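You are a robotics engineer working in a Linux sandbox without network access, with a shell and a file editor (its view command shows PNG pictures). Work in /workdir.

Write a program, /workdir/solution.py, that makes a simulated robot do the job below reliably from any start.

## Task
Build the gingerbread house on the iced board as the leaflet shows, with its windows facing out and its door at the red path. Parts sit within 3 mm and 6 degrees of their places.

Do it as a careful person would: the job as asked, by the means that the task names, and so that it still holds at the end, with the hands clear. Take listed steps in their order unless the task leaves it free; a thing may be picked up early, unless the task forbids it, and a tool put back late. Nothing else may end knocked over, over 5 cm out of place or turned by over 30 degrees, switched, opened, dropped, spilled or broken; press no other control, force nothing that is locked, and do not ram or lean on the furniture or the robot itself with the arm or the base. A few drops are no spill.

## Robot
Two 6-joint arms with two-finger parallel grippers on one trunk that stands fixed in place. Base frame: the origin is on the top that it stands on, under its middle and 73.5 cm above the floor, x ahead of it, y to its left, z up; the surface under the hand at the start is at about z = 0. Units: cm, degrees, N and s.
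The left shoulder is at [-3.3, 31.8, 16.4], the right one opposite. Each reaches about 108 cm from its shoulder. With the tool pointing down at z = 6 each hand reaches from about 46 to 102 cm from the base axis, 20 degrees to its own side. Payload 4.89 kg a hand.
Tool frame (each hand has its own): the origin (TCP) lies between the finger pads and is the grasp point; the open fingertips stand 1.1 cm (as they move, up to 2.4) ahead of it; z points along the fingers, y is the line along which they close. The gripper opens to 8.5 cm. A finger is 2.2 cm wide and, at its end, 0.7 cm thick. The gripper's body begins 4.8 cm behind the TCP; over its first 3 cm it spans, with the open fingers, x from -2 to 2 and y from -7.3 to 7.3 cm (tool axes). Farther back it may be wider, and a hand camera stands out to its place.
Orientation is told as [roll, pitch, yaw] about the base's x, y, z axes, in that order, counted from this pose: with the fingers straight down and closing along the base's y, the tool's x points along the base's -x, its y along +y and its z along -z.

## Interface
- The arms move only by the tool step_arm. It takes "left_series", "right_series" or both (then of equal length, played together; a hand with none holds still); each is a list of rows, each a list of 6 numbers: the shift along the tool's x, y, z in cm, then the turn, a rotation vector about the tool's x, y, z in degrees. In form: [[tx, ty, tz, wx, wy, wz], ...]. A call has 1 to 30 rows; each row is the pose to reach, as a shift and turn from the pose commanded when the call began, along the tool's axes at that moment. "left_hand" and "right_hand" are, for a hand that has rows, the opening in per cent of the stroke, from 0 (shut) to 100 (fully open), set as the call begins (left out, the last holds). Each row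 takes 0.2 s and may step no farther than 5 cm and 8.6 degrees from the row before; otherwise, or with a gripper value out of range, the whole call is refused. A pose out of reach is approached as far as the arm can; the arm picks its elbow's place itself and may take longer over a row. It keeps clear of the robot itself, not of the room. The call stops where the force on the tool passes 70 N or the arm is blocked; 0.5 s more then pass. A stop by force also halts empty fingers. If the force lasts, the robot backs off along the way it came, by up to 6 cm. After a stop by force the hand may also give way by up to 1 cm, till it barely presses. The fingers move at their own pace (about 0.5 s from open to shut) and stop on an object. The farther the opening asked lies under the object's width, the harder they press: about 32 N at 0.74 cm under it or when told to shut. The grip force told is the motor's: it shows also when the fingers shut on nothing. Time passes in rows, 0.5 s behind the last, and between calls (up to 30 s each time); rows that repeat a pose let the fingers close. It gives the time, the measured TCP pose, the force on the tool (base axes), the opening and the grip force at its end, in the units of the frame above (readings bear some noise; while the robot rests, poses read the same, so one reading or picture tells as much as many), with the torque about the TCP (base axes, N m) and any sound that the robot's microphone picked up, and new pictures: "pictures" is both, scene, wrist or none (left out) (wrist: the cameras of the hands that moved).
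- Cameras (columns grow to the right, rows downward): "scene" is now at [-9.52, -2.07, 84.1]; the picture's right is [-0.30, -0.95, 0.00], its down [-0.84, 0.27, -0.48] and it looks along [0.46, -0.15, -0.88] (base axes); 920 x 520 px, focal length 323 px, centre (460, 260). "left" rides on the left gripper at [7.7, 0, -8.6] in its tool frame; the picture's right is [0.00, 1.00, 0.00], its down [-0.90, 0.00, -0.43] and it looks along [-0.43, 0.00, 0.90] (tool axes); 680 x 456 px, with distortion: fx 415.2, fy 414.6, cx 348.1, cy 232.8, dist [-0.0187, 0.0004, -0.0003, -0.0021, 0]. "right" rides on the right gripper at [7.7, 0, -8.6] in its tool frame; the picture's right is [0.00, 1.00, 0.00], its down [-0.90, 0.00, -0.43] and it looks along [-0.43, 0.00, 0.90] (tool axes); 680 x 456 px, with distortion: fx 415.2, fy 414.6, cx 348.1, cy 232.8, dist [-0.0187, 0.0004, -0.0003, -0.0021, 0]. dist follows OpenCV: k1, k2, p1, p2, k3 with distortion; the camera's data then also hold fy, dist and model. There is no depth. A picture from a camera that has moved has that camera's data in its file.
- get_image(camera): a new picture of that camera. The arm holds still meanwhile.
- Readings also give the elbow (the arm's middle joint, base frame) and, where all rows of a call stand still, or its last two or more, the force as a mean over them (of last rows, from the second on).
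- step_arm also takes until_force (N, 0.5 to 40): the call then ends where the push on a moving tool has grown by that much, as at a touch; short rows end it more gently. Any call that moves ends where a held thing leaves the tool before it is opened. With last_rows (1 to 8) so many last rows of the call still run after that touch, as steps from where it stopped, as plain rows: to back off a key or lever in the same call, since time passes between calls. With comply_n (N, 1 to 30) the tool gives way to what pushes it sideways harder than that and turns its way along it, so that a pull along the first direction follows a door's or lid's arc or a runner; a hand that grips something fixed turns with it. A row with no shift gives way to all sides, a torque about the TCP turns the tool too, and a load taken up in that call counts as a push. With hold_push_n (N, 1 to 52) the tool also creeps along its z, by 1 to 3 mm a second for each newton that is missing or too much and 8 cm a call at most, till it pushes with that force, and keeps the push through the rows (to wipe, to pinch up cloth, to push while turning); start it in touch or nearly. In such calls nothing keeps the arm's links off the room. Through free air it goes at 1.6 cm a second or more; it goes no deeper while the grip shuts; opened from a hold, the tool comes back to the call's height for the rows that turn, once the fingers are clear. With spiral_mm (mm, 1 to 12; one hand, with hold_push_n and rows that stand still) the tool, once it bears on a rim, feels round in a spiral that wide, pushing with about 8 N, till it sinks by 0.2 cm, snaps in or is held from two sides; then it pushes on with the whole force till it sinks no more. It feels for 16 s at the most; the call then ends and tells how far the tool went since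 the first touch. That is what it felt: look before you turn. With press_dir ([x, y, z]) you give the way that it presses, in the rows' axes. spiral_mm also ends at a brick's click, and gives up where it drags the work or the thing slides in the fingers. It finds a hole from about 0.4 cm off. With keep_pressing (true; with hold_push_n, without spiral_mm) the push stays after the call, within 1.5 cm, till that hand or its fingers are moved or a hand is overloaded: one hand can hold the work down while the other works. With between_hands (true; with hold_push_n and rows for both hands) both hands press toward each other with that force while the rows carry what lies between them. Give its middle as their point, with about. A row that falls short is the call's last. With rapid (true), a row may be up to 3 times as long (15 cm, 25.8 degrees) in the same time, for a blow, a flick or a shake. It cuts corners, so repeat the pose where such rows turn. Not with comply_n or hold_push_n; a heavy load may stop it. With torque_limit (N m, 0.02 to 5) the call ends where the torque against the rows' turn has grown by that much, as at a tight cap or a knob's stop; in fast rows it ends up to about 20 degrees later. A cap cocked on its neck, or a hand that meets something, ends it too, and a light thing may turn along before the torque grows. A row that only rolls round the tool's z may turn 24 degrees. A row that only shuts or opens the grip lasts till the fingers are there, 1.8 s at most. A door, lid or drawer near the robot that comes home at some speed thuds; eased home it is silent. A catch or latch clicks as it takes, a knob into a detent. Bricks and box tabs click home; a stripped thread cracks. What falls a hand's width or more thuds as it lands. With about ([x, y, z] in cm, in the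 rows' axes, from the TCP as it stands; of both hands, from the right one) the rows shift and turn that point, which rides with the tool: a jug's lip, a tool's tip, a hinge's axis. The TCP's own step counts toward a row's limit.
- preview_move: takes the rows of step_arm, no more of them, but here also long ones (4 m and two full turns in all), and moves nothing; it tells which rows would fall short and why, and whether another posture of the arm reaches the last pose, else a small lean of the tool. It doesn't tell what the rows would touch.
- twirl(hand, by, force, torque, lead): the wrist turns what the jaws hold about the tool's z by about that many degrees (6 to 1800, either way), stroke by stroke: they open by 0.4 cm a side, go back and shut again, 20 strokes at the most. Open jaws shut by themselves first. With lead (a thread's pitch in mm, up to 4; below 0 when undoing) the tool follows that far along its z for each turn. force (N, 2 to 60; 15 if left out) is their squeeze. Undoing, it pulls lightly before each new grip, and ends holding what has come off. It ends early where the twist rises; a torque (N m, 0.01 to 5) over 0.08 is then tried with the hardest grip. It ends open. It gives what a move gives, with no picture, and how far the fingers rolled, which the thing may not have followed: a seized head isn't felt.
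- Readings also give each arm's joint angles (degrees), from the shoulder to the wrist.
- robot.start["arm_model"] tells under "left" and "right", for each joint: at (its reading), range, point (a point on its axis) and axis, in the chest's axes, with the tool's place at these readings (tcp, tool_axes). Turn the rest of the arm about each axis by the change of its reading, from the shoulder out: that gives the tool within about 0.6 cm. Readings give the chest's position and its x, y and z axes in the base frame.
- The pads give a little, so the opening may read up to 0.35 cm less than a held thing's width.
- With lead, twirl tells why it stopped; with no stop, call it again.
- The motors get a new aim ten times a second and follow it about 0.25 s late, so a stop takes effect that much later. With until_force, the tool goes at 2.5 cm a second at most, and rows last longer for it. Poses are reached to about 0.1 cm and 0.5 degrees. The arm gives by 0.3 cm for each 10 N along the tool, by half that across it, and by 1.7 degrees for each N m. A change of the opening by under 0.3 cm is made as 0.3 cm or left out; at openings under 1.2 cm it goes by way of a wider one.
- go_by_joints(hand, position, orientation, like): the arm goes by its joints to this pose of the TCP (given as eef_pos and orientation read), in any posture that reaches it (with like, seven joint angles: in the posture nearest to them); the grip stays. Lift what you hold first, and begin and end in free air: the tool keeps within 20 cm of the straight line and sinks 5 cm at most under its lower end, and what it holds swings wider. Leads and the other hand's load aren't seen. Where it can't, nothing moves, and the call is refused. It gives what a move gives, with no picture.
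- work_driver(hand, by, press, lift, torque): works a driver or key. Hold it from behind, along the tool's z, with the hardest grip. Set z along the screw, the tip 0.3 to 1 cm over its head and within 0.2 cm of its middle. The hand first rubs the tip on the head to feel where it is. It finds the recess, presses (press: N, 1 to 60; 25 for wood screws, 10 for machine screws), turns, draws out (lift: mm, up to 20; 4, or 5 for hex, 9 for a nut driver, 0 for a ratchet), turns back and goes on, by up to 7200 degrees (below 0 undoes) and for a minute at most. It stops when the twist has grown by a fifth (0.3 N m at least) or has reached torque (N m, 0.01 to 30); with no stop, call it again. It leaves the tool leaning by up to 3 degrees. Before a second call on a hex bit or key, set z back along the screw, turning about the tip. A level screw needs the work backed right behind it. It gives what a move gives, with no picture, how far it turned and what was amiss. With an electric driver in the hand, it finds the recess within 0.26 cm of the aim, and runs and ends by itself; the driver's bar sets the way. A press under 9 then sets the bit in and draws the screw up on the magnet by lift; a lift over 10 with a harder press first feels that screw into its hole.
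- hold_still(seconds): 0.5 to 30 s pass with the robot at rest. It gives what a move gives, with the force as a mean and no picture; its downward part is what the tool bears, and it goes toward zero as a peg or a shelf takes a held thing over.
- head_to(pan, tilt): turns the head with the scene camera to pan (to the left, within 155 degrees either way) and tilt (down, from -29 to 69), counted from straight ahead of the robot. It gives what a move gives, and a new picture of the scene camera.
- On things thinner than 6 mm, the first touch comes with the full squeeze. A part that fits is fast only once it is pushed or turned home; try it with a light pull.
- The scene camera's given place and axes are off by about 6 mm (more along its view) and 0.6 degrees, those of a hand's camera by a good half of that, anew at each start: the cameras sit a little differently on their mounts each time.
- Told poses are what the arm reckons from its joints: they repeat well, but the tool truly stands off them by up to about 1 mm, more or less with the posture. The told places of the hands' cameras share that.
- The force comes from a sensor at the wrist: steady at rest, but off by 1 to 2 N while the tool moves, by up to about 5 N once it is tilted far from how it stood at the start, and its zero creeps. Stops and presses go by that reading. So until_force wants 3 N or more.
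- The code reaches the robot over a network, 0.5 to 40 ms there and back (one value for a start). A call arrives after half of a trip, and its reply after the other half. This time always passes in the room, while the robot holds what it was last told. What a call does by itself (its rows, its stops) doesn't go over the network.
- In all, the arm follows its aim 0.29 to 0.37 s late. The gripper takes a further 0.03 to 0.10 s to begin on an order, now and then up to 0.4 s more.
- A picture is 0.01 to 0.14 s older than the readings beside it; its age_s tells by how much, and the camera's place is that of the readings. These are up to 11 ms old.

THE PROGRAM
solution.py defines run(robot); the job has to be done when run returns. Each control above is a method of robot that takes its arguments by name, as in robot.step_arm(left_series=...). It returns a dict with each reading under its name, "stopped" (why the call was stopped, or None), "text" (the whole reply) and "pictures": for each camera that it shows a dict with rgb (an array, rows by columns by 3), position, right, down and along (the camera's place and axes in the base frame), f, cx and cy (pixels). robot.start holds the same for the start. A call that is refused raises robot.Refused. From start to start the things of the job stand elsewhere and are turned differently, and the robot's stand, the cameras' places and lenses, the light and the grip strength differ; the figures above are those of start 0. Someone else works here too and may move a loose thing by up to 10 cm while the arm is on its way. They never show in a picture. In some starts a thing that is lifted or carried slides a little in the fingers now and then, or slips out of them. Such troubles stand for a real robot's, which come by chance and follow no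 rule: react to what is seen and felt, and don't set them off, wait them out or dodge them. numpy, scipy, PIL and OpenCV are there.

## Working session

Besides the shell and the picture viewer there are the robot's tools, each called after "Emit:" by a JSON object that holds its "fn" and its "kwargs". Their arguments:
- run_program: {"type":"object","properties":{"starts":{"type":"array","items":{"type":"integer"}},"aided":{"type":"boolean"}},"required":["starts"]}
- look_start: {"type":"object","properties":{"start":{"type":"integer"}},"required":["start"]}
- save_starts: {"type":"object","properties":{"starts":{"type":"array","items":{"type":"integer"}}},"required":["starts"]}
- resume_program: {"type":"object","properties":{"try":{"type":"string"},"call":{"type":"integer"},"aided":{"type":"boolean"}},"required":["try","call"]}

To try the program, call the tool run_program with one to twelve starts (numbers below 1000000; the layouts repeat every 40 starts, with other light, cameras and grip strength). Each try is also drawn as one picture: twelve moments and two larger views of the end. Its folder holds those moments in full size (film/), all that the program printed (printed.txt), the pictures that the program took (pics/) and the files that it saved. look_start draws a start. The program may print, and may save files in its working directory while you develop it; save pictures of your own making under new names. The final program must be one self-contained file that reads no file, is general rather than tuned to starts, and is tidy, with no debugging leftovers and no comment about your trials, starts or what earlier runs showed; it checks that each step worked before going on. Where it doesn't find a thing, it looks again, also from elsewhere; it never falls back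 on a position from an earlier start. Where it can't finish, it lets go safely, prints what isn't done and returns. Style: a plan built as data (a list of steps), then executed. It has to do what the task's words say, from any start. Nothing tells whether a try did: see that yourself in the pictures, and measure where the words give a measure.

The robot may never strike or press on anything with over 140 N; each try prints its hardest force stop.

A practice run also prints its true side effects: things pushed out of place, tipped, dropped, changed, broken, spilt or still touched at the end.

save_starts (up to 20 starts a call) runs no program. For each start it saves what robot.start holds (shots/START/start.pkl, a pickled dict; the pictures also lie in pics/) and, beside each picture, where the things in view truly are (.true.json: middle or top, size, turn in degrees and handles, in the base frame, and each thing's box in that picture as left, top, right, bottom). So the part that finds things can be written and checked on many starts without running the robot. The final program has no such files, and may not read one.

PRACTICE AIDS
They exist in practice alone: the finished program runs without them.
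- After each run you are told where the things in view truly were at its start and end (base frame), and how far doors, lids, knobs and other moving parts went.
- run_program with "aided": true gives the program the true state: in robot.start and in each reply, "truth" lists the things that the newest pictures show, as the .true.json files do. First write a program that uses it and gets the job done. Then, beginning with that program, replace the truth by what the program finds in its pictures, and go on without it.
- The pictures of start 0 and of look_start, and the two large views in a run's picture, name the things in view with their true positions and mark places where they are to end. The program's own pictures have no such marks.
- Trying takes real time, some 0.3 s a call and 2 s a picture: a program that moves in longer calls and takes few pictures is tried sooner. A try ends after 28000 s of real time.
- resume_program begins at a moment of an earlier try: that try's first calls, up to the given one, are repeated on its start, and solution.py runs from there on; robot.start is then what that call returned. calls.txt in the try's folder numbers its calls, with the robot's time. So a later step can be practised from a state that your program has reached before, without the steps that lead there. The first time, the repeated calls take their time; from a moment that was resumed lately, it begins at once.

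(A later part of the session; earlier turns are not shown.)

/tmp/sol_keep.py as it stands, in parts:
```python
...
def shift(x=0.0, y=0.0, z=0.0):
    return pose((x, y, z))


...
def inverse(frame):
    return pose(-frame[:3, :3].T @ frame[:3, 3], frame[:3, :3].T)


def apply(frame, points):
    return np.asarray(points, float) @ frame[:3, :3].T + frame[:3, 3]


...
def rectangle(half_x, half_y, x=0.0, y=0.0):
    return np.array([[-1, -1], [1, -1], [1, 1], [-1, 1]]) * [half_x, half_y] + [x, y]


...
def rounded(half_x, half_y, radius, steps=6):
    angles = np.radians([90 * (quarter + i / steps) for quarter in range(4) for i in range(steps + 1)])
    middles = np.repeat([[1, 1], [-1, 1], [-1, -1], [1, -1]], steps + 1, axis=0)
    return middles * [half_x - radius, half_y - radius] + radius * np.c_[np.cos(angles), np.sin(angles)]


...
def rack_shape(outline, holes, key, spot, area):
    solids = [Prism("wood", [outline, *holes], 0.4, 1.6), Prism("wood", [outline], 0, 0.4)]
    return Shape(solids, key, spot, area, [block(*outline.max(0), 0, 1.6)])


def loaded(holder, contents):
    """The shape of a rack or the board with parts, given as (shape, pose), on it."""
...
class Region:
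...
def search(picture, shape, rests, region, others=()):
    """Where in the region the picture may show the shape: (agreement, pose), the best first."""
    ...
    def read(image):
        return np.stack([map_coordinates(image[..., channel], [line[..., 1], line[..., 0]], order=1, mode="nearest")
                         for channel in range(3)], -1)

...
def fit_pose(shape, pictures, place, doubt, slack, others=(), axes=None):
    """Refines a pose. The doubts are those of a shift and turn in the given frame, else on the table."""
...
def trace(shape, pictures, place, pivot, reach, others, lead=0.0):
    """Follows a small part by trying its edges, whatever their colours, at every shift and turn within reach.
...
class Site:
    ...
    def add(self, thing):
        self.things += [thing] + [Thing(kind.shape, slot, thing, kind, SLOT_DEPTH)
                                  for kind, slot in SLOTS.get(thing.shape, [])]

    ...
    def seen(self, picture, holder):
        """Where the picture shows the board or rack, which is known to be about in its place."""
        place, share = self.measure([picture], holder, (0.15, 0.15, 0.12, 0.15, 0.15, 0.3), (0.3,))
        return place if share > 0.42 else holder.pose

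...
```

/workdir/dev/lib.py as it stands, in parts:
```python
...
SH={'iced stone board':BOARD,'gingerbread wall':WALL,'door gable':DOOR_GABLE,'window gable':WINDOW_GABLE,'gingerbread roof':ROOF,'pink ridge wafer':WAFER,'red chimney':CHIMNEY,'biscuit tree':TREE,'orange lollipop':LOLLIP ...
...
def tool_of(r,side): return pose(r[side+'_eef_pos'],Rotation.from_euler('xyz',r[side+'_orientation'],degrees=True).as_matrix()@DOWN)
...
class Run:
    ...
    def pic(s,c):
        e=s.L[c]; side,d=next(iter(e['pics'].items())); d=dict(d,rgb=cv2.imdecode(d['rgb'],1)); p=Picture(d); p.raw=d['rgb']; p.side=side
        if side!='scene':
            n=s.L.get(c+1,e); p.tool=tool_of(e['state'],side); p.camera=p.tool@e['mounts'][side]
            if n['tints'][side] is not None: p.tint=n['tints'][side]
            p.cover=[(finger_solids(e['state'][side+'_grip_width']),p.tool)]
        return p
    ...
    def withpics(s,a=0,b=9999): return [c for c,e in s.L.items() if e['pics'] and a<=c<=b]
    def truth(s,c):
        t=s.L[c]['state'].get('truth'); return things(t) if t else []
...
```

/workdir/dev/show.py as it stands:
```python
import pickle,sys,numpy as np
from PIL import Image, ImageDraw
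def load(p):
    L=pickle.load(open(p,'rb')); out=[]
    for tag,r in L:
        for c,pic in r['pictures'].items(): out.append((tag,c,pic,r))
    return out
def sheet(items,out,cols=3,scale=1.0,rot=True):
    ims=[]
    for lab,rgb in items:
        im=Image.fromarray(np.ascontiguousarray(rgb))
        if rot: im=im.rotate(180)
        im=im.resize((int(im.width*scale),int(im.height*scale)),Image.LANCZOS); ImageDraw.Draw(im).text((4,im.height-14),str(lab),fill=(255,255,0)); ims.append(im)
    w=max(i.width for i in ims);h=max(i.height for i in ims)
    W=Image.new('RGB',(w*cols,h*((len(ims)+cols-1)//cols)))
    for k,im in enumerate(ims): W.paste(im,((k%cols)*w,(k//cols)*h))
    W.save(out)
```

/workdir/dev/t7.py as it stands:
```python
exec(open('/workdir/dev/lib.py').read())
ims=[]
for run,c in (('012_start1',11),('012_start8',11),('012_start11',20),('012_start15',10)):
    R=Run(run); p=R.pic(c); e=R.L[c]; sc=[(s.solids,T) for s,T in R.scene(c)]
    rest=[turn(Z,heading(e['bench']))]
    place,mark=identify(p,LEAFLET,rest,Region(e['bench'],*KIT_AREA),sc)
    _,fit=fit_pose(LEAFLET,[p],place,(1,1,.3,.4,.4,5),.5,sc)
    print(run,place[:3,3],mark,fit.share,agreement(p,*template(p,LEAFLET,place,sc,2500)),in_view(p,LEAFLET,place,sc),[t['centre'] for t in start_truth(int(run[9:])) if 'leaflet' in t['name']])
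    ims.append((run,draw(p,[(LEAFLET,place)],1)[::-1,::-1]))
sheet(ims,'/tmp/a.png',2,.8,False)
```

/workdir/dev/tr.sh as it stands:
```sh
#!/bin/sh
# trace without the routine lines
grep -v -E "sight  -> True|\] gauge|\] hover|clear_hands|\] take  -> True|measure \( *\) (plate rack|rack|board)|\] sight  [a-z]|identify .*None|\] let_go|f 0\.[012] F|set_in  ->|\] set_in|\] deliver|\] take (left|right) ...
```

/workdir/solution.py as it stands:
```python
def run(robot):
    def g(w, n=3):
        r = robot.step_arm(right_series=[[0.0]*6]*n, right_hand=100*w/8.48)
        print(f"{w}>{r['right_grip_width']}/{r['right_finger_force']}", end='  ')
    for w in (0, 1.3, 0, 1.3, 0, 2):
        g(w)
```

```bash
cd /workdir; cp /tmp/sol_keep.py solution.py; cat > /tmp/t3.py <<'E'
exec(open('/workdir/dev/lib.py').read())
import re
rows={}
for r in sorted(glob.glob('/workdir/runs/03[7-9]*')):
    name=os.path.basename(r); R=Run(name); last=max(R.L); 
    tr=open(r+'/trace.txt').read().split('\n'); step=None; seen=set()
    for l in tr:
        m=re.search(r'\] do (.*)',l)
        if m: step=m.group(1).strip()
        m=re.search(r'\[(\d+) \d+s\] lower (left|right) (wall|tree) <([-\d.]+),([-\d.]+),([-\d.]+) .*-> ([-\d.]+)',l)
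        if m and step not in seen and float(m.group(6))>1.0 and step.split()[-1]==m.group(3):
            seen.add(step); c=int(m.group(1)); nm={'wall':'gingerbread wall','tree':'biscuit tree'}[m.group(3)]
            aim=np.array([float(m.group(i)) for i in (4,5,6)]); left=float(m.group(7))
            Bp=[T for n,T,h in R.L[c]['things'] if 'board' in n][0]
            def tru(c,nm,near):
                t=[t for t in R.truth(c) if t['name']==nm]
                t=[x for x in t if np.linalg.norm(np.array(x['centre'][:2])-near[:2])<1.5]
                return t[0] if t else None
            c0=c
            while 'until_force' not in R.L[c0]['args']: c0-=1
            pre=tru(c0-1,nm,aim)
            fin=next((x for k in range(last,c,-1) for x in [tru(k,nm,aim)] if x),None)
            held=[T for n,T,h in R.L[c0]['things'] if h in('left','right')][0]
            held1=[T for n,T,h in R.L[c0-1]['things'] if h in('left','right')][0]
            if pre and fin:
                f=np.array(fin['centre']); p=np.array(pre['centre']); A=Bp[:3,:3]
                mid=apply(held1,(0,0,3.0 if 'wall' in nm else 3.3))
                rows.setdefault(step,[]).append((name[4:],m.group(2),left,((f-aim)@A)[:2],((p-mid)@A)[:2],((held1[:3,3]-aim)@A)[:2],((held[:3,3]-aim)@A)[:2],pre['tilt']))
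for s in ('left wall','right wall','left tree','right tree'):
    print(s,' (final-aim) (true-believed at hover) (believed foot-aim at hover) (at touch)')
    np.set_printoptions(precision=2,formatter={'float':lambda x:f'{x:5.2f}'})
    if 'right' in s:
        for r in rows[s]: print('  ',r[0],r[1][0],r[2],*r[3:])
    print('  mean',*[np.mean([r[i] for r in rows[s]],0) for i in (3,4,5,6)],'sd',*[np.std([r[i] for r in rows[s]],0) for i in (3,4,5,6)])
E
python /tmp/t3.py
```

```text
left wall  (final-aim) (true-believed at hover) (believed foot-aim at hover) (at touch)
  mean [-0.05 -0.03] [-0.00 -0.03] [-0.01  0.01] [-0.01  0.00] sd [ 0.05  0.05] [ 0.04  0.06] [ 0.04  0.04] [ 0.05  0.04]
right wall  (final-aim) (true-believed at hover) (believed foot-aim at hover) (at touch)
   start43 r 0.7 [-0.06  0.01] [ 0.00 -0.03] [-0.06 -0.06] [-0.01  0.06] 0
   start47 r 0.61 [-0.04  0.01] [ 0.06  0.06] [-0.01 -0.07] [ 0.03  0.04] 0
   start49 r 0.06 [-0.08  0.02] [-0.02 -0.13] [ 0.05  0.05] [ 0.03 -0.00] 0
   start55 r 0.66 [-0.07 -0.06] [ 0.02 -0.15] [ 0.01 -0.01] [-0.04  0.04] 1
   start58 r 0.24 [-0.08  0.01] [ 0.01  0.03] [ 0.01 -0.02] [-0.04  0.03] 0
   start71 r 0.07 [-0.10 -0.01] [ 0.06 -0.02] [-0.00  0.00] [ 0.02  0.01] 1
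   start72 r 0.07 [ 0.10 -0.04] [-0.00  0.00] [ 0.00  0.06] [-0.04 -0.04] 0
   start79 r 0.04 [-0.06  0.00] [-0.00 -0.08] [ 0.03  0.09] [ 0.02 -0.02] 0
   start12 r 0.1 [-0.02  0.02] [-0.05  0.03] [ 0.01  0.01] [-0.01 -0.04] 0
   start24 r 0.08 [ 0.02  0.00] [ 0.02 -0.00] [-0.02  0.00] [ 0.01  0.09] 0
   start28 r 0.04 [ 0.02 -0.08] [-0.01 -0.01] [-0.08  0.03] [ 0.06  0.01] 0
   start29 r 0.63 [-0.07  0.04] [-0.02 -0.07] [ 0.06 -0.00] [ 0.04  0.07] 1
   start30 r 0.01 [-0.02 -0.08] [-0.07 -0.06] [-0.06  0.08] [-0.03 -0.06] 0
   start33 r 0.61 [ 0.06 -0.02] [-0.02 -0.07] [-0.04  0.06] [ 0.03  0.03] 1
   start34 l 0.67 [-0.03  0.03] [-0.03  0.03] [ 0.03 -0.01] [ 0.03  0.05] 0
   start39 r 0.01 [-0.12 -0.00] [ 0.03 -0.12] [ 0.04  0.02] [-0.06  0.01] 1
   start12 r 0.59 [ 0.01 -0.01] [-0.01 -0.04] [ 0.02  0.03] [-0.03  0.02] 1
   start18 r 0.04 [-0.03  0.09] [-0.06 -0.04] [ 0.02  0.03] [-0.09  0.03] 0
   start29 r 0.74 [ 0.03 -0.08] [-0.06 -0.04] [-0.01  0.05] [ 0.05  0.01] 0
   start33 r 0.02 [-0.00 -0.02] [-0.04  0.05] [ 0.02  0.03] [-0.03 -0.04] 0
   start35 r 0.15 [-0.07  0.02] [ 0.04  0.05] [-0.03  0.07] [-0.05  0.01] 0
   start36 r 0.17 [-0.06 -0.11] [-0.03 -0.09] [-0.04 -0.03] [-0.01  0.02] 1
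   start37 r 0.16 [ 0.76  0.03] [ 0.01  0.06] [ 0.05  0.02] [-0.12  0.02] 0
   start38 r 0.08 [-0.17 -0.09] [-0.07 -0.03] [-0.02  0.04] [-0.00 -0.00] 0
  mean [-0.00 -0.01] [-0.01 -0.03] [-0.00  0.02] [-0.01  0.01] sd [ 0.17  0.05] [ 0.04  0.06] [ 0.04  0.04] [ 0.04  0.03]
left tree  (final-aim) (true-believed at hover) (believed foot-aim at hover) (at touch)
  mean [ 0.03  0.00] [ 0.02 -0.02] [-0.00  0.02] [-0.01  0.02] sd [ 0.06  0.05] [ 0.06  0.04] [ 0.04  0.04] [ 0.05  0.04]
right tree  (final-aim) (true-believed at hover) (believed foot-aim at hover) (at touch)
   start43 r 0.56 [-0.12 -0.10] [ 0.00  0.01] [-0.04 -0.01] [-0.02  0.08] 0
   start47 r 0.7 [ 0.06  0.02] [ 0.14 -0.03] [-0.00  0.03] [ 0.01 -0.03] 1
   start49 r 0.22 [-0.02 -0.07] [ 0.06 -0.00] [ 0.02  0.02] [ 0.04 -0.06] 2
   start55 r 0.73 [ 0.00 -0.03] [ 0.10 -0.02] [ 0.02  0.00] [-0.02  0.08] 1
   start58 r 0.67 [-0.02  0.08] [ 0.01  0.01] [-0.04 -0.02] [-0.01  0.08] 2
   start71 r 0.66 [ 0.08  0.07] [ 0.14  0.04] [ 0.06  0.04] [-0.03 -0.05] 0
   start72 r 0.73 [-0.03  0.06] [ 0.08  0.00] [-0.03  0.07] [-0.00 -0.06] 0
   start79 r 2.41 [-0.60 -0.05] [-0.66 -0.07] [-0.04  0.02] [ 0.07 -0.02] 0
   start12 r 0.09 [-0.10  0.13] [-0.02  0.05] [ 0.02 -0.03] [-0.05  0.11] 1
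   start24 r 0.79 [ 0.07 -0.01] [-0.06 -0.01] [ 0.04  0.01] [-0.02 -0.02] 1
   start28 r 0.7 [ 0.04  0.01] [ 0.08  0.02] [-0.03 -0.01] [-0.03 -0.03] 0
   start30 r 0.74 [-0.06  0.03] [ 0.14 -0.01] [ 0.01  0.04] [-0.01  0.01] 1
   start34 r 0.72 [-0.04 -0.07] [-0.18 -0.06] [ 0.06 -0.04] [-0.05  0.03] 1
   start39 r 0.75 [ 0.07 -0.04] [ 0.03  0.01] [ 0.05  0.06] [ 0.01 -0.05] 3
   start12 r 0.61 [ 0.10  0.04] [ 0.05 -0.00] [ 0.06  0.05] [-0.01 -0.03] 1
   start18 r 0.03 [ 0.03  0.01] [ 0.05 -0.01] [-0.03  0.04] [-0.03 -0.07] 1
   start29 r 0.65 [ 0.03 -0.03] [-0.34  0.06] [ 0.06  0.01] [-0.02  0.09] 1
   start33 r 0.05 [ 0.01  0.10] [ 0.00  0.01] [ 0.01 -0.01] [-0.03  0.11] 0
   start35 r 0.01 [ 0.12 -0.04] [ 0.07 -0.01] [-0.05 -0.03] [ 0.02  0.02] 0
   start36 r 0.03 [-0.02 -0.05] [-0.03 -0.04] [ 0.02  0.11] [-0.03 -0.04] 1
  mean [-0.02  0.00] [-0.02 -0.00] [ 0.01  0.02] [-0.01  0.01] sd [ 0.15  0.06] [ 0.18  0.03] [ 0.04  0.04] [ 0.03  0.06]
```

```bash
cd /workdir; dev/tr.sh 039_start33 130 | awk '/do lollipop/{f=1} f' | grep -E "trace|lower|choose|touch|SETB|w 2" | head -56 | cut -c1-170
```

```text
[264 789s] choose lollipop -> (Move(3.37 right lollipop <56.04,-48.77,1.03 h-140.9 t87.8> grasp2.2<0.17,1.92,0.14 h-21.0 t82.0> to
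[267 802s] trace -> (<55.65,-48.63,1.10 h-140.1 t85.1> 0.99) cpu1.3
[268 806s] trace -> (<55.61,-48.63,1.08 h-139.3 t85.1> 0.92) cpu1.3
[269 810s] trace -> (<55.60,-48.62,1.12 h-139.7 t84.9> 0.82) cpu1.4
[272 816s] . right w 2.24 f 12.5 F [-0.5, -0.8, -0.4] z 3.05 
[277 832s] trace -> (<34.68,-28.10,9.41 h-165.6 t1.0> 0.57) 
[277 832s] trace -> (<34.66,-28.12,9.42 h-165.7 t3.8> 0.65) cpu1.2
[279 841s] . right w 2.24 f 12.6 F [-0.3, 3.2, -0.1] z 6.02 touch
[280 842s] lower right lollipop <34.82,-28.03,5.59 h-166.1 t0.1> [ 0. -0. 1.] .. -> 0.32 
[283 846s] trace -> (<34.86,-28.06,6.43 h-165.7 t0.8> 0.54) 
[283 846s] trace -> (<34.79,-28.08,6.46 h-165.7 t0.8> 0.62) cpu1.1
[285 850s] . right w 2.24 f 12.6 F [-1.0, 2.6, -0.7] z 6.02 touch
[286 851s] lower right lollipop <34.82,-28.04,5.58 h-166.1 t0.2> [ 0. -0. 1.] .. -> 0.38 
[289 855s] trace -> (<34.82,-28.03,6.47 h-166.1 t0.3> 0.61) 
[289 855s] trace -> (<34.82,-28.03,6.47 h-166.1 t0.5> 0.60) cpu1.0
[291 858s] . right w 2.24 f 12.4 F [-1.1, 2.4, -0.5] z 6.61 touch
[292 860s] lower right lollipop <34.84,-28.15,5.58 h-166.1 t0.2> [ 0. -0. 1.] .. -> 0.93 
[295 865s] trace -> (<34.86,-28.12,9.21 h-165.9 t0.5> 0.63) 
[295 865s] trace -> (<34.89,-28.12,9.24 h-165.9 t0.9> 0.69) cpu1.4
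[297 872s] . right w 2.24 f 12.5 F [-0.7, 2.5, -1.1] z 6.61 touch
[298 873s] lower right lollipop <34.79,-27.92,5.58 h-166.1 t0.2> [ 0. -0. 1.] .. -> 0.91 
[301 878s] trace -> (<34.79,-27.95,9.29 h-166.1 t0.2> 0.67) 
[301 878s] trace -> (<34.81,-27.93,9.29 h-166.1 t0.7> 0.67) cpu1.2
[303 885s] . right w 2.24 f 12.6 F [0.0, 2.7, -0.6] z 6.58 touch
[304 886s] lower right lollipop <34.70,-28.06,5.58 h-166.1 t0.2> [ 0. -0. 1.] .. -> 0.92 
[307 892s] trace -> (<34.67,-28.05,9.26 h-166.0 t0.4> 0.64) 
[307 892s] trace -> (<34.66,-28.07,9.27 h-166.0 t0.6> 0.65) cpu1.3
[309 899s] . right w 2.24 f 12.7 F [-1.4, 2.7, -0.9] z 6.64 touch
[310 900s] lower right lollipop <34.93,-28.01,5.58 h-166.1 t0.2> [ 0. -0. 1.] .. -> 0.97 
[313 905s] trace -> (<34.93,-28.06,9.31 h-166.1 t0.3> 0.64) 
[313 905s] trace -> (<34.90,-28.07,9.31 h-166.0 t0.9> 0.65) cpu1.3
[315 912s] . right w 2.24 f 12.3 F [-0.7, 2.9, 0.4] z 6.75 touch
[316 913s] lower right lollipop <34.87,-28.28,5.58 h-166.1 t0.2> [-0. -0. 1.] .. -> 1.07 
[319 918s] trace -> (<34.82,-28.27,9.24 h-166.2 t0.1> 0.64) 
[319 918s] trace -> (<34.85,-28.24,9.24 h-166.2 t0.5> 0.64) cpu1.3
[321 924s] . right w 2.24 f 12.3 F [-1.0, 1.7, -0.7] z 6.62 touch
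[322 926s] lower right lollipop <34.77,-27.79,5.58 h-166.1 t0.2> [-0. -0. 1.] .. -> 0.95 
[325 931s] trace -> (<34.78,-27.77,9.34 h-166.3 t0.2> 0.69) 
[325 931s] trace -> (<34.77,-27.77,9.34 h-166.3 t0.1> 0.69) cpu1.2
[327 938s] . right w 2.24 f 12.8 F [-0.6, 2.9, 0.4] z 6.71 touch
[328 939s] lower right lollipop <34.89,-28.43,5.58 h-166.1 t0.2> [-0. -0. 1.] .. -> 1.07 
[331 944s] trace -> (<34.91,-28.43,9.30 h-165.7 t0.7> 0.65) 
[331 944s] trace -> (<34.93,-28.41,9.29 h-165.7 t0.8> 0.64) cpu1.3
[333 951s] . right w 2.24 f 12.8 F [-0.6, 2.6, 0.2] z 6.73 touch
[334 952s] lower right lollipop <34.74,-27.65,5.58 h-166.1 t0.2> [-0. -0. 1.] .. -> 1.05 
[337 957s] trace -> (<34.70,-27.66,9.30 h-166.5 t0.2> 0.72) 
[337 957s] trace -> (<34.70,-27.66,9.30 h-166.5 t0.2> 0.71) cpu1.2
[339 964s] . right w 2.24 f 12.8 F [0.0, 2.8, -0.3] z 6.67 touch
[340 965s] lower right lollipop <34.57,-28.09,5.58 h-166.1 t0.2> [-0. -0. 1.] .. -> 1.03 
[343 970s] trace -> (<34.55,-28.10,9.26 h-166.2 t0.4> 0.65) 
[343 970s] trace -> (<34.55,-28.10,9.26 h-166.2 t0.4> 0.65) cpu1.4
[345 977s] . right w 2.24 f 12.6 F [-1.5, 2.3, -0.4] z 6.64 touch
[346 978s] lower right lollipop <35.06,-27.99,5.57 h-166.1 t0.2> [-0. -0. 1.] .. -> 0.97 
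[347 981s] SETBACK in set_in the lollipop does not go in
[352 1002s] . right w 2.24 f 12.7 F [0.5, -0.2, 1.4] z 2.98 
[352 1002s] lower right lollipop <39.00,-40.48,1.10 h90.0 t85.0> [0. 0. 1.] .. -> 0.02 
```

```bash
cd /workdir; cat >> /tmp/t3.py <<'E'
E
sed -i "s/,pre\['tilt'\]))/,pre['tilt'],R.L[c0]['state'][m.group(2)+'_finger_force'],np.degrees(np.arccos(-tool_of(R.L[c0]['state'],m.group(2))[2,2]))))/" /tmp/t3.py; python - <<'E'
s=open('/tmp/t3.py').read(); s=s[:s.index("for s in ('left wall'")]
s+='''
for s in ('left wall','right wall','left tree','right tree'):
    for firm in (0,1):
        x=[r for r in rows[s] if (r[8]>15)==firm]
        print(s,'firm' if firm else 'light',len(x),'rim',sum(r[2]>.45 for r in x),'tilts',[r[7] for r in x],'hand',[int(r[9]) for r in x])
'''
open('/tmp/t4.py','w').write(s)
E
python /tmp/t4.py
```

```text
left wall light 16 rim 1 tilts [0, 1, 0, 0, 1, 1, 1, 0, 1, 0, 0, 1, 0, 1, 0, 0] hand [0, 0, 14, 0, 0, 15, 0, 0, 0, 15, 0, 0, 0, 0, 0, 0]
left wall firm 8 rim 0 tilts [0, 1, 0, 0, 0, 1, 0, 0] hand [0, 0, 0, 0, 0, 0, 0, 0]
right wall light 22 rim 8 tilts [0, 0, 0, 1, 1, 0, 0, 0, 0, 1, 0, 1, 0, 1, 1, 0, 0, 0, 0, 1, 0, 0] hand [14, 15, 15, 15, 14, 15, 14, 15, 14, 14, 15, 16, 14, 15, 16, 14, 14, 15, 15, 15, 15, 15]
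right wall firm 2 rim 0 tilts [0, 0] hand [18, 14]
left tree light 7 rim 1 tilts [1, 0, 1, 1, 1, 0, 0] hand [0, 0, 0, 0, 0, 0, 0]
left tree firm 13 rim 1 tilts [0, 0, 0, 0, 1, 1, 0, 1, 1, 0, 1, 0, 0] hand [0, 0, 0, 0, 0, 0, 0, 0, 0, 0, 0, 0, 0]
right tree light 19 rim 14 tilts [0, 1, 1, 2, 0, 0, 0, 1, 1, 0, 1, 1, 3, 1, 1, 1, 0, 0, 1] hand [0, 0, 0, 2, 0, 0, 0, 0, 0, 0, 0, 1, 3, 0, 0, 0, 0, 0, 0]
right tree firm 1 rim 0 tilts [2] hand [1]
```

```bash
cd /workdir; cat > /tmp/t5.py <<'E'
exec(open('/workdir/dev/lib.py').read())
np.set_printoptions(precision=2,formatter={'float':lambda x:f'{x:5.2f}'})
out={}
for r in sorted(glob.glob('/workdir/runs/03[7-9]*')):
    R=Run(os.path.basename(r)); done=set()
    for c,e in R.L.items():
        for i,(n,T,h) in enumerate(e['things']):
            if n=='biscuit tree' and h in('left','right') and i not in done:
                done.add(i); P=R.L[c-1]; T0=P['things'][i][1]; rack=[T for n,T,h in P['things'] if n=='tree rack'][0]
                # truth before the grasp
                t=[t for k in (c-4,c-5) for t in R.truth(k) if t['name']==n and np.linalg.norm(np.array(t['centre'][:2])-T0[:2,3])<1]
                t2=[t for t in R.truth(c) if t['name']==n and np.linalg.norm(np.array(t['centre'][:2])-T[:2,3])<1]
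                tool=tool_of(P['state'],h); loc=(inverse(rack)@T0)[:3,3]
                if t and t2:
                    d=np.array(t[0]['centre'])-apply(T0,(0,0,3.3)); d2=np.array(t2[0]['centre'])-apply(T,(0,0,3.3))
                    out.setdefault((len(done),round(loc[0]/6.8)),[]).append(np.r_[loc[0],(d@rack[:3,:3])[0],(d@tool[:3,:3])[0],(d2@tool[:3,:3])[0],tool[:3,0]@rack[:3,0],tool[2,0]])
for k,v in sorted(out.items()):
    print(k,len(v),'locx, err rack x, err tool x, after lift, toolx.rackx, tilt'); print(np.array(v).T)
E
python /tmp/t5.py
```

```text
(1, -1) 19 locx, err rack x, err tool x, after lift, toolx.rackx, tilt
[[-6.75 -6.78 -6.75 -6.78 -6.81 -6.75 -6.76 -6.76 -6.80 -6.73 -6.76 -6.77 -6.76 -6.75 -6.81 -6.76 -6.77 -6.75 -6.76]
 [ 0.03  0.12  0.04  0.08  0.10  0.12  0.09  0.00  0.03  0.11  0.06  0.02  0.09  0.02  0.09  0.07  0.07  0.09  0.04]
 [-0.03 -0.12 -0.04 -0.08 -0.10 -0.12 -0.09  0.00  0.03 -0.11 -0.06  0.02 -0.09  0.02  0.09 -0.07 -0.07 -0.09 -0.04]
 [-0.05 -0.16 -0.03 -0.08 -0.11 -0.13 -0.08  0.02  0.05 -0.03 -0.06  0.04 -0.10  0.03  0.10 -0.06 -0.08 -0.06 -0.04]
 [-1.00 -1.00 -1.00 -1.00 -1.00 -1.00 -1.00  1.00  1.00 -1.00 -1.00  1.00 -1.00  1.00  1.00 -1.00 -1.00 -1.00 -1.00]
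 [-0.00 -0.00  0.00  0.00  0.01 -0.00  0.01  0.00  0.00  0.00  0.01 -0.00 -0.00 -0.00  0.00 -0.00  0.01  0.01  0.01]]
(1, 0) 1 locx, err rack x, err tool x, after lift, toolx.rackx, tilt
[[-0.04]
 [ 0.02]
 [-0.02]
 [-0.04]
 [-1.00]
 [-0.01]]
(2, -1) 1 locx, err rack x, err tool x, after lift, toolx.rackx, tilt
[[-6.80]
 [ 0.08]
 [ 0.08]
 [ 0.10]
 [ 1.00]
 [ 0.00]]
(2, 0) 19 locx, err rack x, err tool x, after lift, toolx.rackx, tilt
[[ 0.03  0.01  0.01  0.01  0.01 -0.00 -0.00  0.00 -0.05 -0.01  0.02  0.04  0.02  0.03  0.01  0.02  0.00  0.01  0.03]
 [ 0.04  0.11  0.10  0.15  0.14  0.18  0.09  0.04 -0.05  0.28  0.10  0.03  0.17  0.08  0.13  0.12  0.04  0.07  0.01]
 [ 0.04  0.11  0.10  0.15  0.14  0.17  0.09  0.04 -0.05  0.29  0.10  0.03  0.17  0.08  0.13  0.12  0.04  0.07  0.01]
 [-0.03  0.07  0.03  0.16  0.16  0.12  0.11 -0.03 -0.05  0.29  0.09  0.00  0.08  0.10  0.12  0.11  0.02  0.07  0.01]
 [ 1.00  1.00  1.00  1.00  1.00  1.00  1.00  1.00  1.00  1.00  1.00  1.00  1.00  1.00  1.00  1.00  1.00  1.00  1.00]
 [-0.01 -0.00  0.00  0.01  0.00 -0.01  0.01 -0.00 -0.00  0.01  0.00 -0.01 -0.00  0.00 -0.00  0.01  0.00  0.00  0.00]]
```

```bash
cd /workdir; cat > /tmp/t6.py <<'E'
exec(open('/workdir/dev/lib.py').read())
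np.set_printoptions(precision=2,formatter={'float':lambda x:f'{x:5.2f}'})
res=[]
for r in sorted(glob.glob('/workdir/runs/03[7-9]*'))[::2]:
    R=Run(os.path.basename(r)); c1=next(c for c,e in R.L.items() if any(h in('left','right') for n,T,h in e['things']))
    cs=[c for c,e in R.L.items() if any(n=='biscuit tree' and h in('left','right') for n,T,h in e['things'])]
    if not cs: continue
    e=R.L[cs[0]-1]; rack=[T for n,T,h in e['things'] if n=='tree rack'][0]; trees=[rack@shift(x,0,.4) for x in (0,-6.8)]
    for c in R.withpics(7,cs[0]-1):
        side=next(iter(R.L[c]['pics']))
        if side=='scene': continue
        cam=tool_of(R.L[c]['state'],side)@e['mounts'][side]; loc=apply(inverse(cam),rack[:3,3])
        if not(0<loc[2]<40 and abs(loc[0]/loc[2])<.55 and abs(loc[1]/loc[2])<.35): continue
        p=R.pic(c); p.camera=cam
        oth=[(SH[n].solids,T) for n,T,h in R.L[max(c,c1)]['things'] if 'tree' not in n]
        P,f=fit_pose(TREE_RACK,[p],rack,(.4,.4,.03,.1,.1,2),.4,oth+[(TREE.solids,t) for t in trees])
        o=[]
        for t in trees:
            Q,g=fit_pose(TREE,[p],t,(.4,.4,.01,.1,.1,.5),.4,oth+[(TREE_RACK.solids,P)]+[(TREE.solids,u) for u in trees if u is not t])
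            o+=[(inverse(P)@Q)[0,3] if g.share>.6 else np.nan,g.doubt[:2].max()]
        if f.share>.6: res.append(np.r_[apply(inverse(P),cam[:3,3]),f.doubt[:2].max(),o])
res=np.array(res); print(res[np.argsort(res[:,0])][::2])
E
python /tmp/t6.py
```

```text
[[-34.59 -17.74 18.29  0.09 -0.03  0.09 -6.87  0.07]
 [-31.53 -24.08 14.52  0.07 -0.08  0.09 -6.85  0.07]
 [-22.77  0.52 29.50  0.04  0.06  0.07 -6.71  0.05]
 [-18.71  3.34 29.68  0.03  0.06  0.04 -6.67  0.04]
 [-16.18 -10.30 22.17  0.02  0.03  0.03 -6.72  0.02]
 [-14.83 -0.00 22.77  0.02   nan  0.05 -6.70  0.03]
 [-14.72  0.04 18.91  0.02   nan  0.04 -6.72  0.03]
 [-14.60 -0.07 15.25  0.02   nan  0.37 -6.75  0.02]
 [-14.57 -0.33 22.23  0.02  0.09  0.04 -6.69  0.03]
 [-14.53 -0.16 19.08  0.02   nan  0.04   nan  0.02]
 [-14.50 -0.15 18.57  0.02   nan  0.04 -6.52  0.03]
 [-14.44 -0.17 23.04  0.02   nan  0.04 -6.69  0.02]
 [-14.39  0.55 18.40  0.02  0.08  0.04 -6.55  0.03]
 [-14.31  0.38 14.89  0.02 -0.03  0.38 -6.76  0.02]
 [-14.03 -0.11 18.18  0.02   nan  0.04 -6.56  0.02]
 [-11.27 -9.50 38.25  0.04 -0.04  0.04 -6.84  0.03]
 [-8.83 -11.28 19.49  0.01  0.07  0.02 -6.71  0.02]
 [-7.81 -0.04 18.63  0.03 -0.04  0.03 -6.83  0.02]
 [-6.95 -15.96 18.94  0.40  0.12  0.04 -6.69  0.04]
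 [-4.96 -10.69 21.25  0.02  0.14  0.02 -6.68  0.01]
 [-4.85 -16.30 29.83  0.03 -0.06  0.03 -6.87  0.02]
 [-0.07 -10.66 19.47  0.02 -0.09  0.02   nan  0.07]
 [ 0.29 -10.73 15.49  0.03   nan  0.02 -6.74  0.03]
 [ 2.20 -22.02 19.68  0.04 -0.09  0.04 -6.86  0.05]
 [ 5.44 -8.76 35.30  0.03 -0.09  0.03 -6.89  0.03]
 [ 9.76 -12.52 15.40  0.03   nan  0.40   nan  0.40]
 [15.43 -18.86 19.65  0.03 -0.09  0.04 -6.90  0.07]
 [23.14  2.46 19.26  0.03 -0.33  0.08   nan  0.39]]
```

```bash
cd /workdir; python - <<'E'
s=open('/tmp/t6.py').read()
s=s[:s.index("        P,f=fit_pose")]+'''        data.append((p,rack,trees,oth))
print(len(data)); pickle.dump(0,open('/tmp/x.pkl','wb'))
for hx,hy,rad in ((8.9,1.5,.5),(8.8,1.5,.5),(8.7,1.5,.5),(9.0,1.5,.5),(8.8,1.4,.5),(8.8,1.6,.5),(8.8,1.5,.1),(8.8,1.5,.9)):
    sh=rack_shape(rounded(hx, hy, rad, 2), [rectangle(0.9, 0.37, x) for x in (0, -6.8)],"green", (0, 0, 3.7), (1, 25)); out=[]
    for p,rack,trees,oth in data[::2]:
        P,f=fit_pose(sh,[p],rack,(.4,.4,.03,.1,.1,2),.4,oth+[(TREE.solids,t) for t in trees])
        Q,g=fit_pose(TREE,[p],trees[1],(.4,.4,.01,.1,.1,.5),.4,oth+[(sh.solids,P)]+[(TREE.solids,trees[0])])
        out.append((f.share,(inverse(P)@Q)[0,3] if g.share>.6 else np.nan))
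    out=np.array(out); print(hx,hy,rad,'share %.3f'%out[:,0].mean(),'x %.3f sd %.3f'%(np.nanmedian(out[:,1]),np.nanstd(out[:,1])))
'''
s=s.replace('res=[]','data=[]')
open('/tmp/t7.py','w').write(s)
E
python /tmp/t7.py
```

```text
55
8.9 1.5 0.5 share 0.884 x -6.730 sd 0.095
8.8 1.5 0.5 share 0.860 x -6.640 sd 0.161
8.7 1.5 0.5 share 0.854 x -6.547 sd 0.250
9.0 1.5 0.5 share 0.891 x -6.802 sd 0.077
8.8 1.4 0.5 share 0.586 x -6.643 sd 0.165
8.8 1.6 0.5 share 0.560 x -6.653 sd 0.184
8.8 1.5 0.1 share 0.775 x -6.744 sd 0.165
8.8 1.5 0.9 share 0.743 x -6.602 sd 0.221
```

```bash
cd /workdir; cat > /tmp/t8.py <<'E'
exec(open('/workdir/dev/lib.py').read())
data=[]
for r in sorted(glob.glob('/workdir/runs/03[7-9]*'))[::2]:
    R=Run(os.path.basename(r)); cs=[c for c,e in R.L.items() if any(h in('left','right') for n,T,h in e['things'])]
    e=R.L[cs[0]-1]; rack=[T for n,T,h in e['things'] if n=='plate rack'][0]
    for c in R.withpics(7,110):
        side=next(iter(R.L[c]['pics']))
        if side=='scene' or c in cs: continue
        cam=tool_of(R.L[c]['state'],side)@e['mounts'][side]; loc=apply(inverse(cam),rack[:3,3])
        if not(0<loc[2]<36 and abs(loc[0]/loc[2])<.6 and abs(loc[1]/loc[2])<.4): continue
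        p=R.pic(c); p.camera=cam; E=R.L[max(c,cs[0]-1)]
        parts=[(SH[n],inverse(rack)@T) for n,T,h in E['things'] if h=='plate rack']
        parts=[(s,shift(0,round(T[1,3]),.4)) for s,T in parts]
        data.append((p,rack,parts,[(SH[n].solids,T) for n,T,h in E['things'] if h!='plate rack' and n!='plate rack']))
data=data[::max(1,len(data)//30)]; print(len(data))
for hx,hy,rad in ((6.6,10.5,.5),(6.5,10.5,.5),(6.7,10.5,.5),(6.6,10.4,.5),(6.6,10.6,.5),(6.55,10.5,.5),(6.65,10.5,.5)):
    sh=rack_shape(rounded(hx, hy, rad, 2), [rectangle(6, 0.4, 0, y) for y in (-9, -3, 3, 9)],"brown wood", (0, 0, 2), (15, np.inf)); out=[]
    for p,rack,parts,oth in data:
        P,f=fit_pose(loaded(sh,parts),[p],rack,(.4,.4,.06,.2,.2,2),.4,oth); out.append(f.share)
    print(hx,hy,rad,'share %.3f'%np.mean(out))
E
python /tmp/t8.py
```

```text
34
6.6 10.5 0.5 share 0.804
6.5 10.5 0.5 share 0.757
6.7 10.5 0.5 share 0.708
6.6 10.4 0.5 share 0.734
6.6 10.6 0.5 share 0.780
6.55 10.5 0.5 share 0.792
6.65 10.5 0.5 share 0.757
```

```bash
cd /workdir; python - <<'E'
import glob,re,collections
S=collections.defaultdict(list)
for r in sorted(glob.glob('runs/03[7-9]*')):
    first=False
    for l in open(r+'/trace.txt'):
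        m=re.search(r'\] set_in (left|right) (\w+)',l)
        if m: first=True; kind=m.group(2); w=None
        m=re.search(r'post_watcher  -> (\w+)',l)
        if m: w=m.group(1)
        m=re.search(r'\[(\d+) .*(fit_held|trace)  -> .* ([\d.]+)\)',l)
        if m and first:
            first=False; S[kind,bool(w)].append((float(m.group(3)),r[5:]+':'+m.group(1)))
for k,v in sorted(S.items()):
    v.sort(); print(k,len(v),'median',v[len(v)//2][0],v[:4])
E
```

```text
('chimney', True) 20 median 0.78 [(0.67, '037_start79:208'), (0.67, '038_start34:205'), (0.69, '038_start39:298'), (0.7, '037_start58:222')]
('gable', False) 1 median 0.92 [(0.92, '038_start33:200')]
('gable', True) 46 median 0.87 [(0.1, '039_start37:80'), (0.57, '039_start33:75'), (0.58, '037_start55:95'), (0.66, '037_start43:105')]
('lollipop', True) 24 median 0.64 [(0.47, '039_start36:253'), (0.51, '038_start28:415'), (0.52, '039_start12:286'), (0.56, '037_start47:450')]
('roof', False) 6 median 0.85 [(0.7, '037_start58:175'), (0.77, '038_start28:303'), (0.85, '037_start49:138'), (0.85, '039_start38:143')]
('roof', True) 44 median 0.84 [(0.41, '038_start28:172'), (0.45, '039_start18:142'), (0.5, '038_start28:214'), (0.51, '038_start28:133')]
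('tree', True) 43 median 0.61 [(0.49, '037_start43:209'), (0.51, '037_start72:241'), (0.52, '037_start71:214'), (0.52, '038_start34:236')]
('wafer', False) 2 median 0.91 [(0.89, '038_start24:169'), (0.91, '037_start47:257')]
('wafer', True) 20 median 0.85 [(0.26, '039_start29:184'), (0.32, '038_start29:184'), (0.76, '037_start71:172'), (0.77, '037_start58:200')]
('wall', False) 1 median 0.9 [(0.9, '038_start33:62')]
('wall', True) 65 median 0.88 [(0.56, '039_start37:394'), (0.71, '038_start24:64'), (0.73, '039_start33:55'), (0.76, '039_start37:684')]
```

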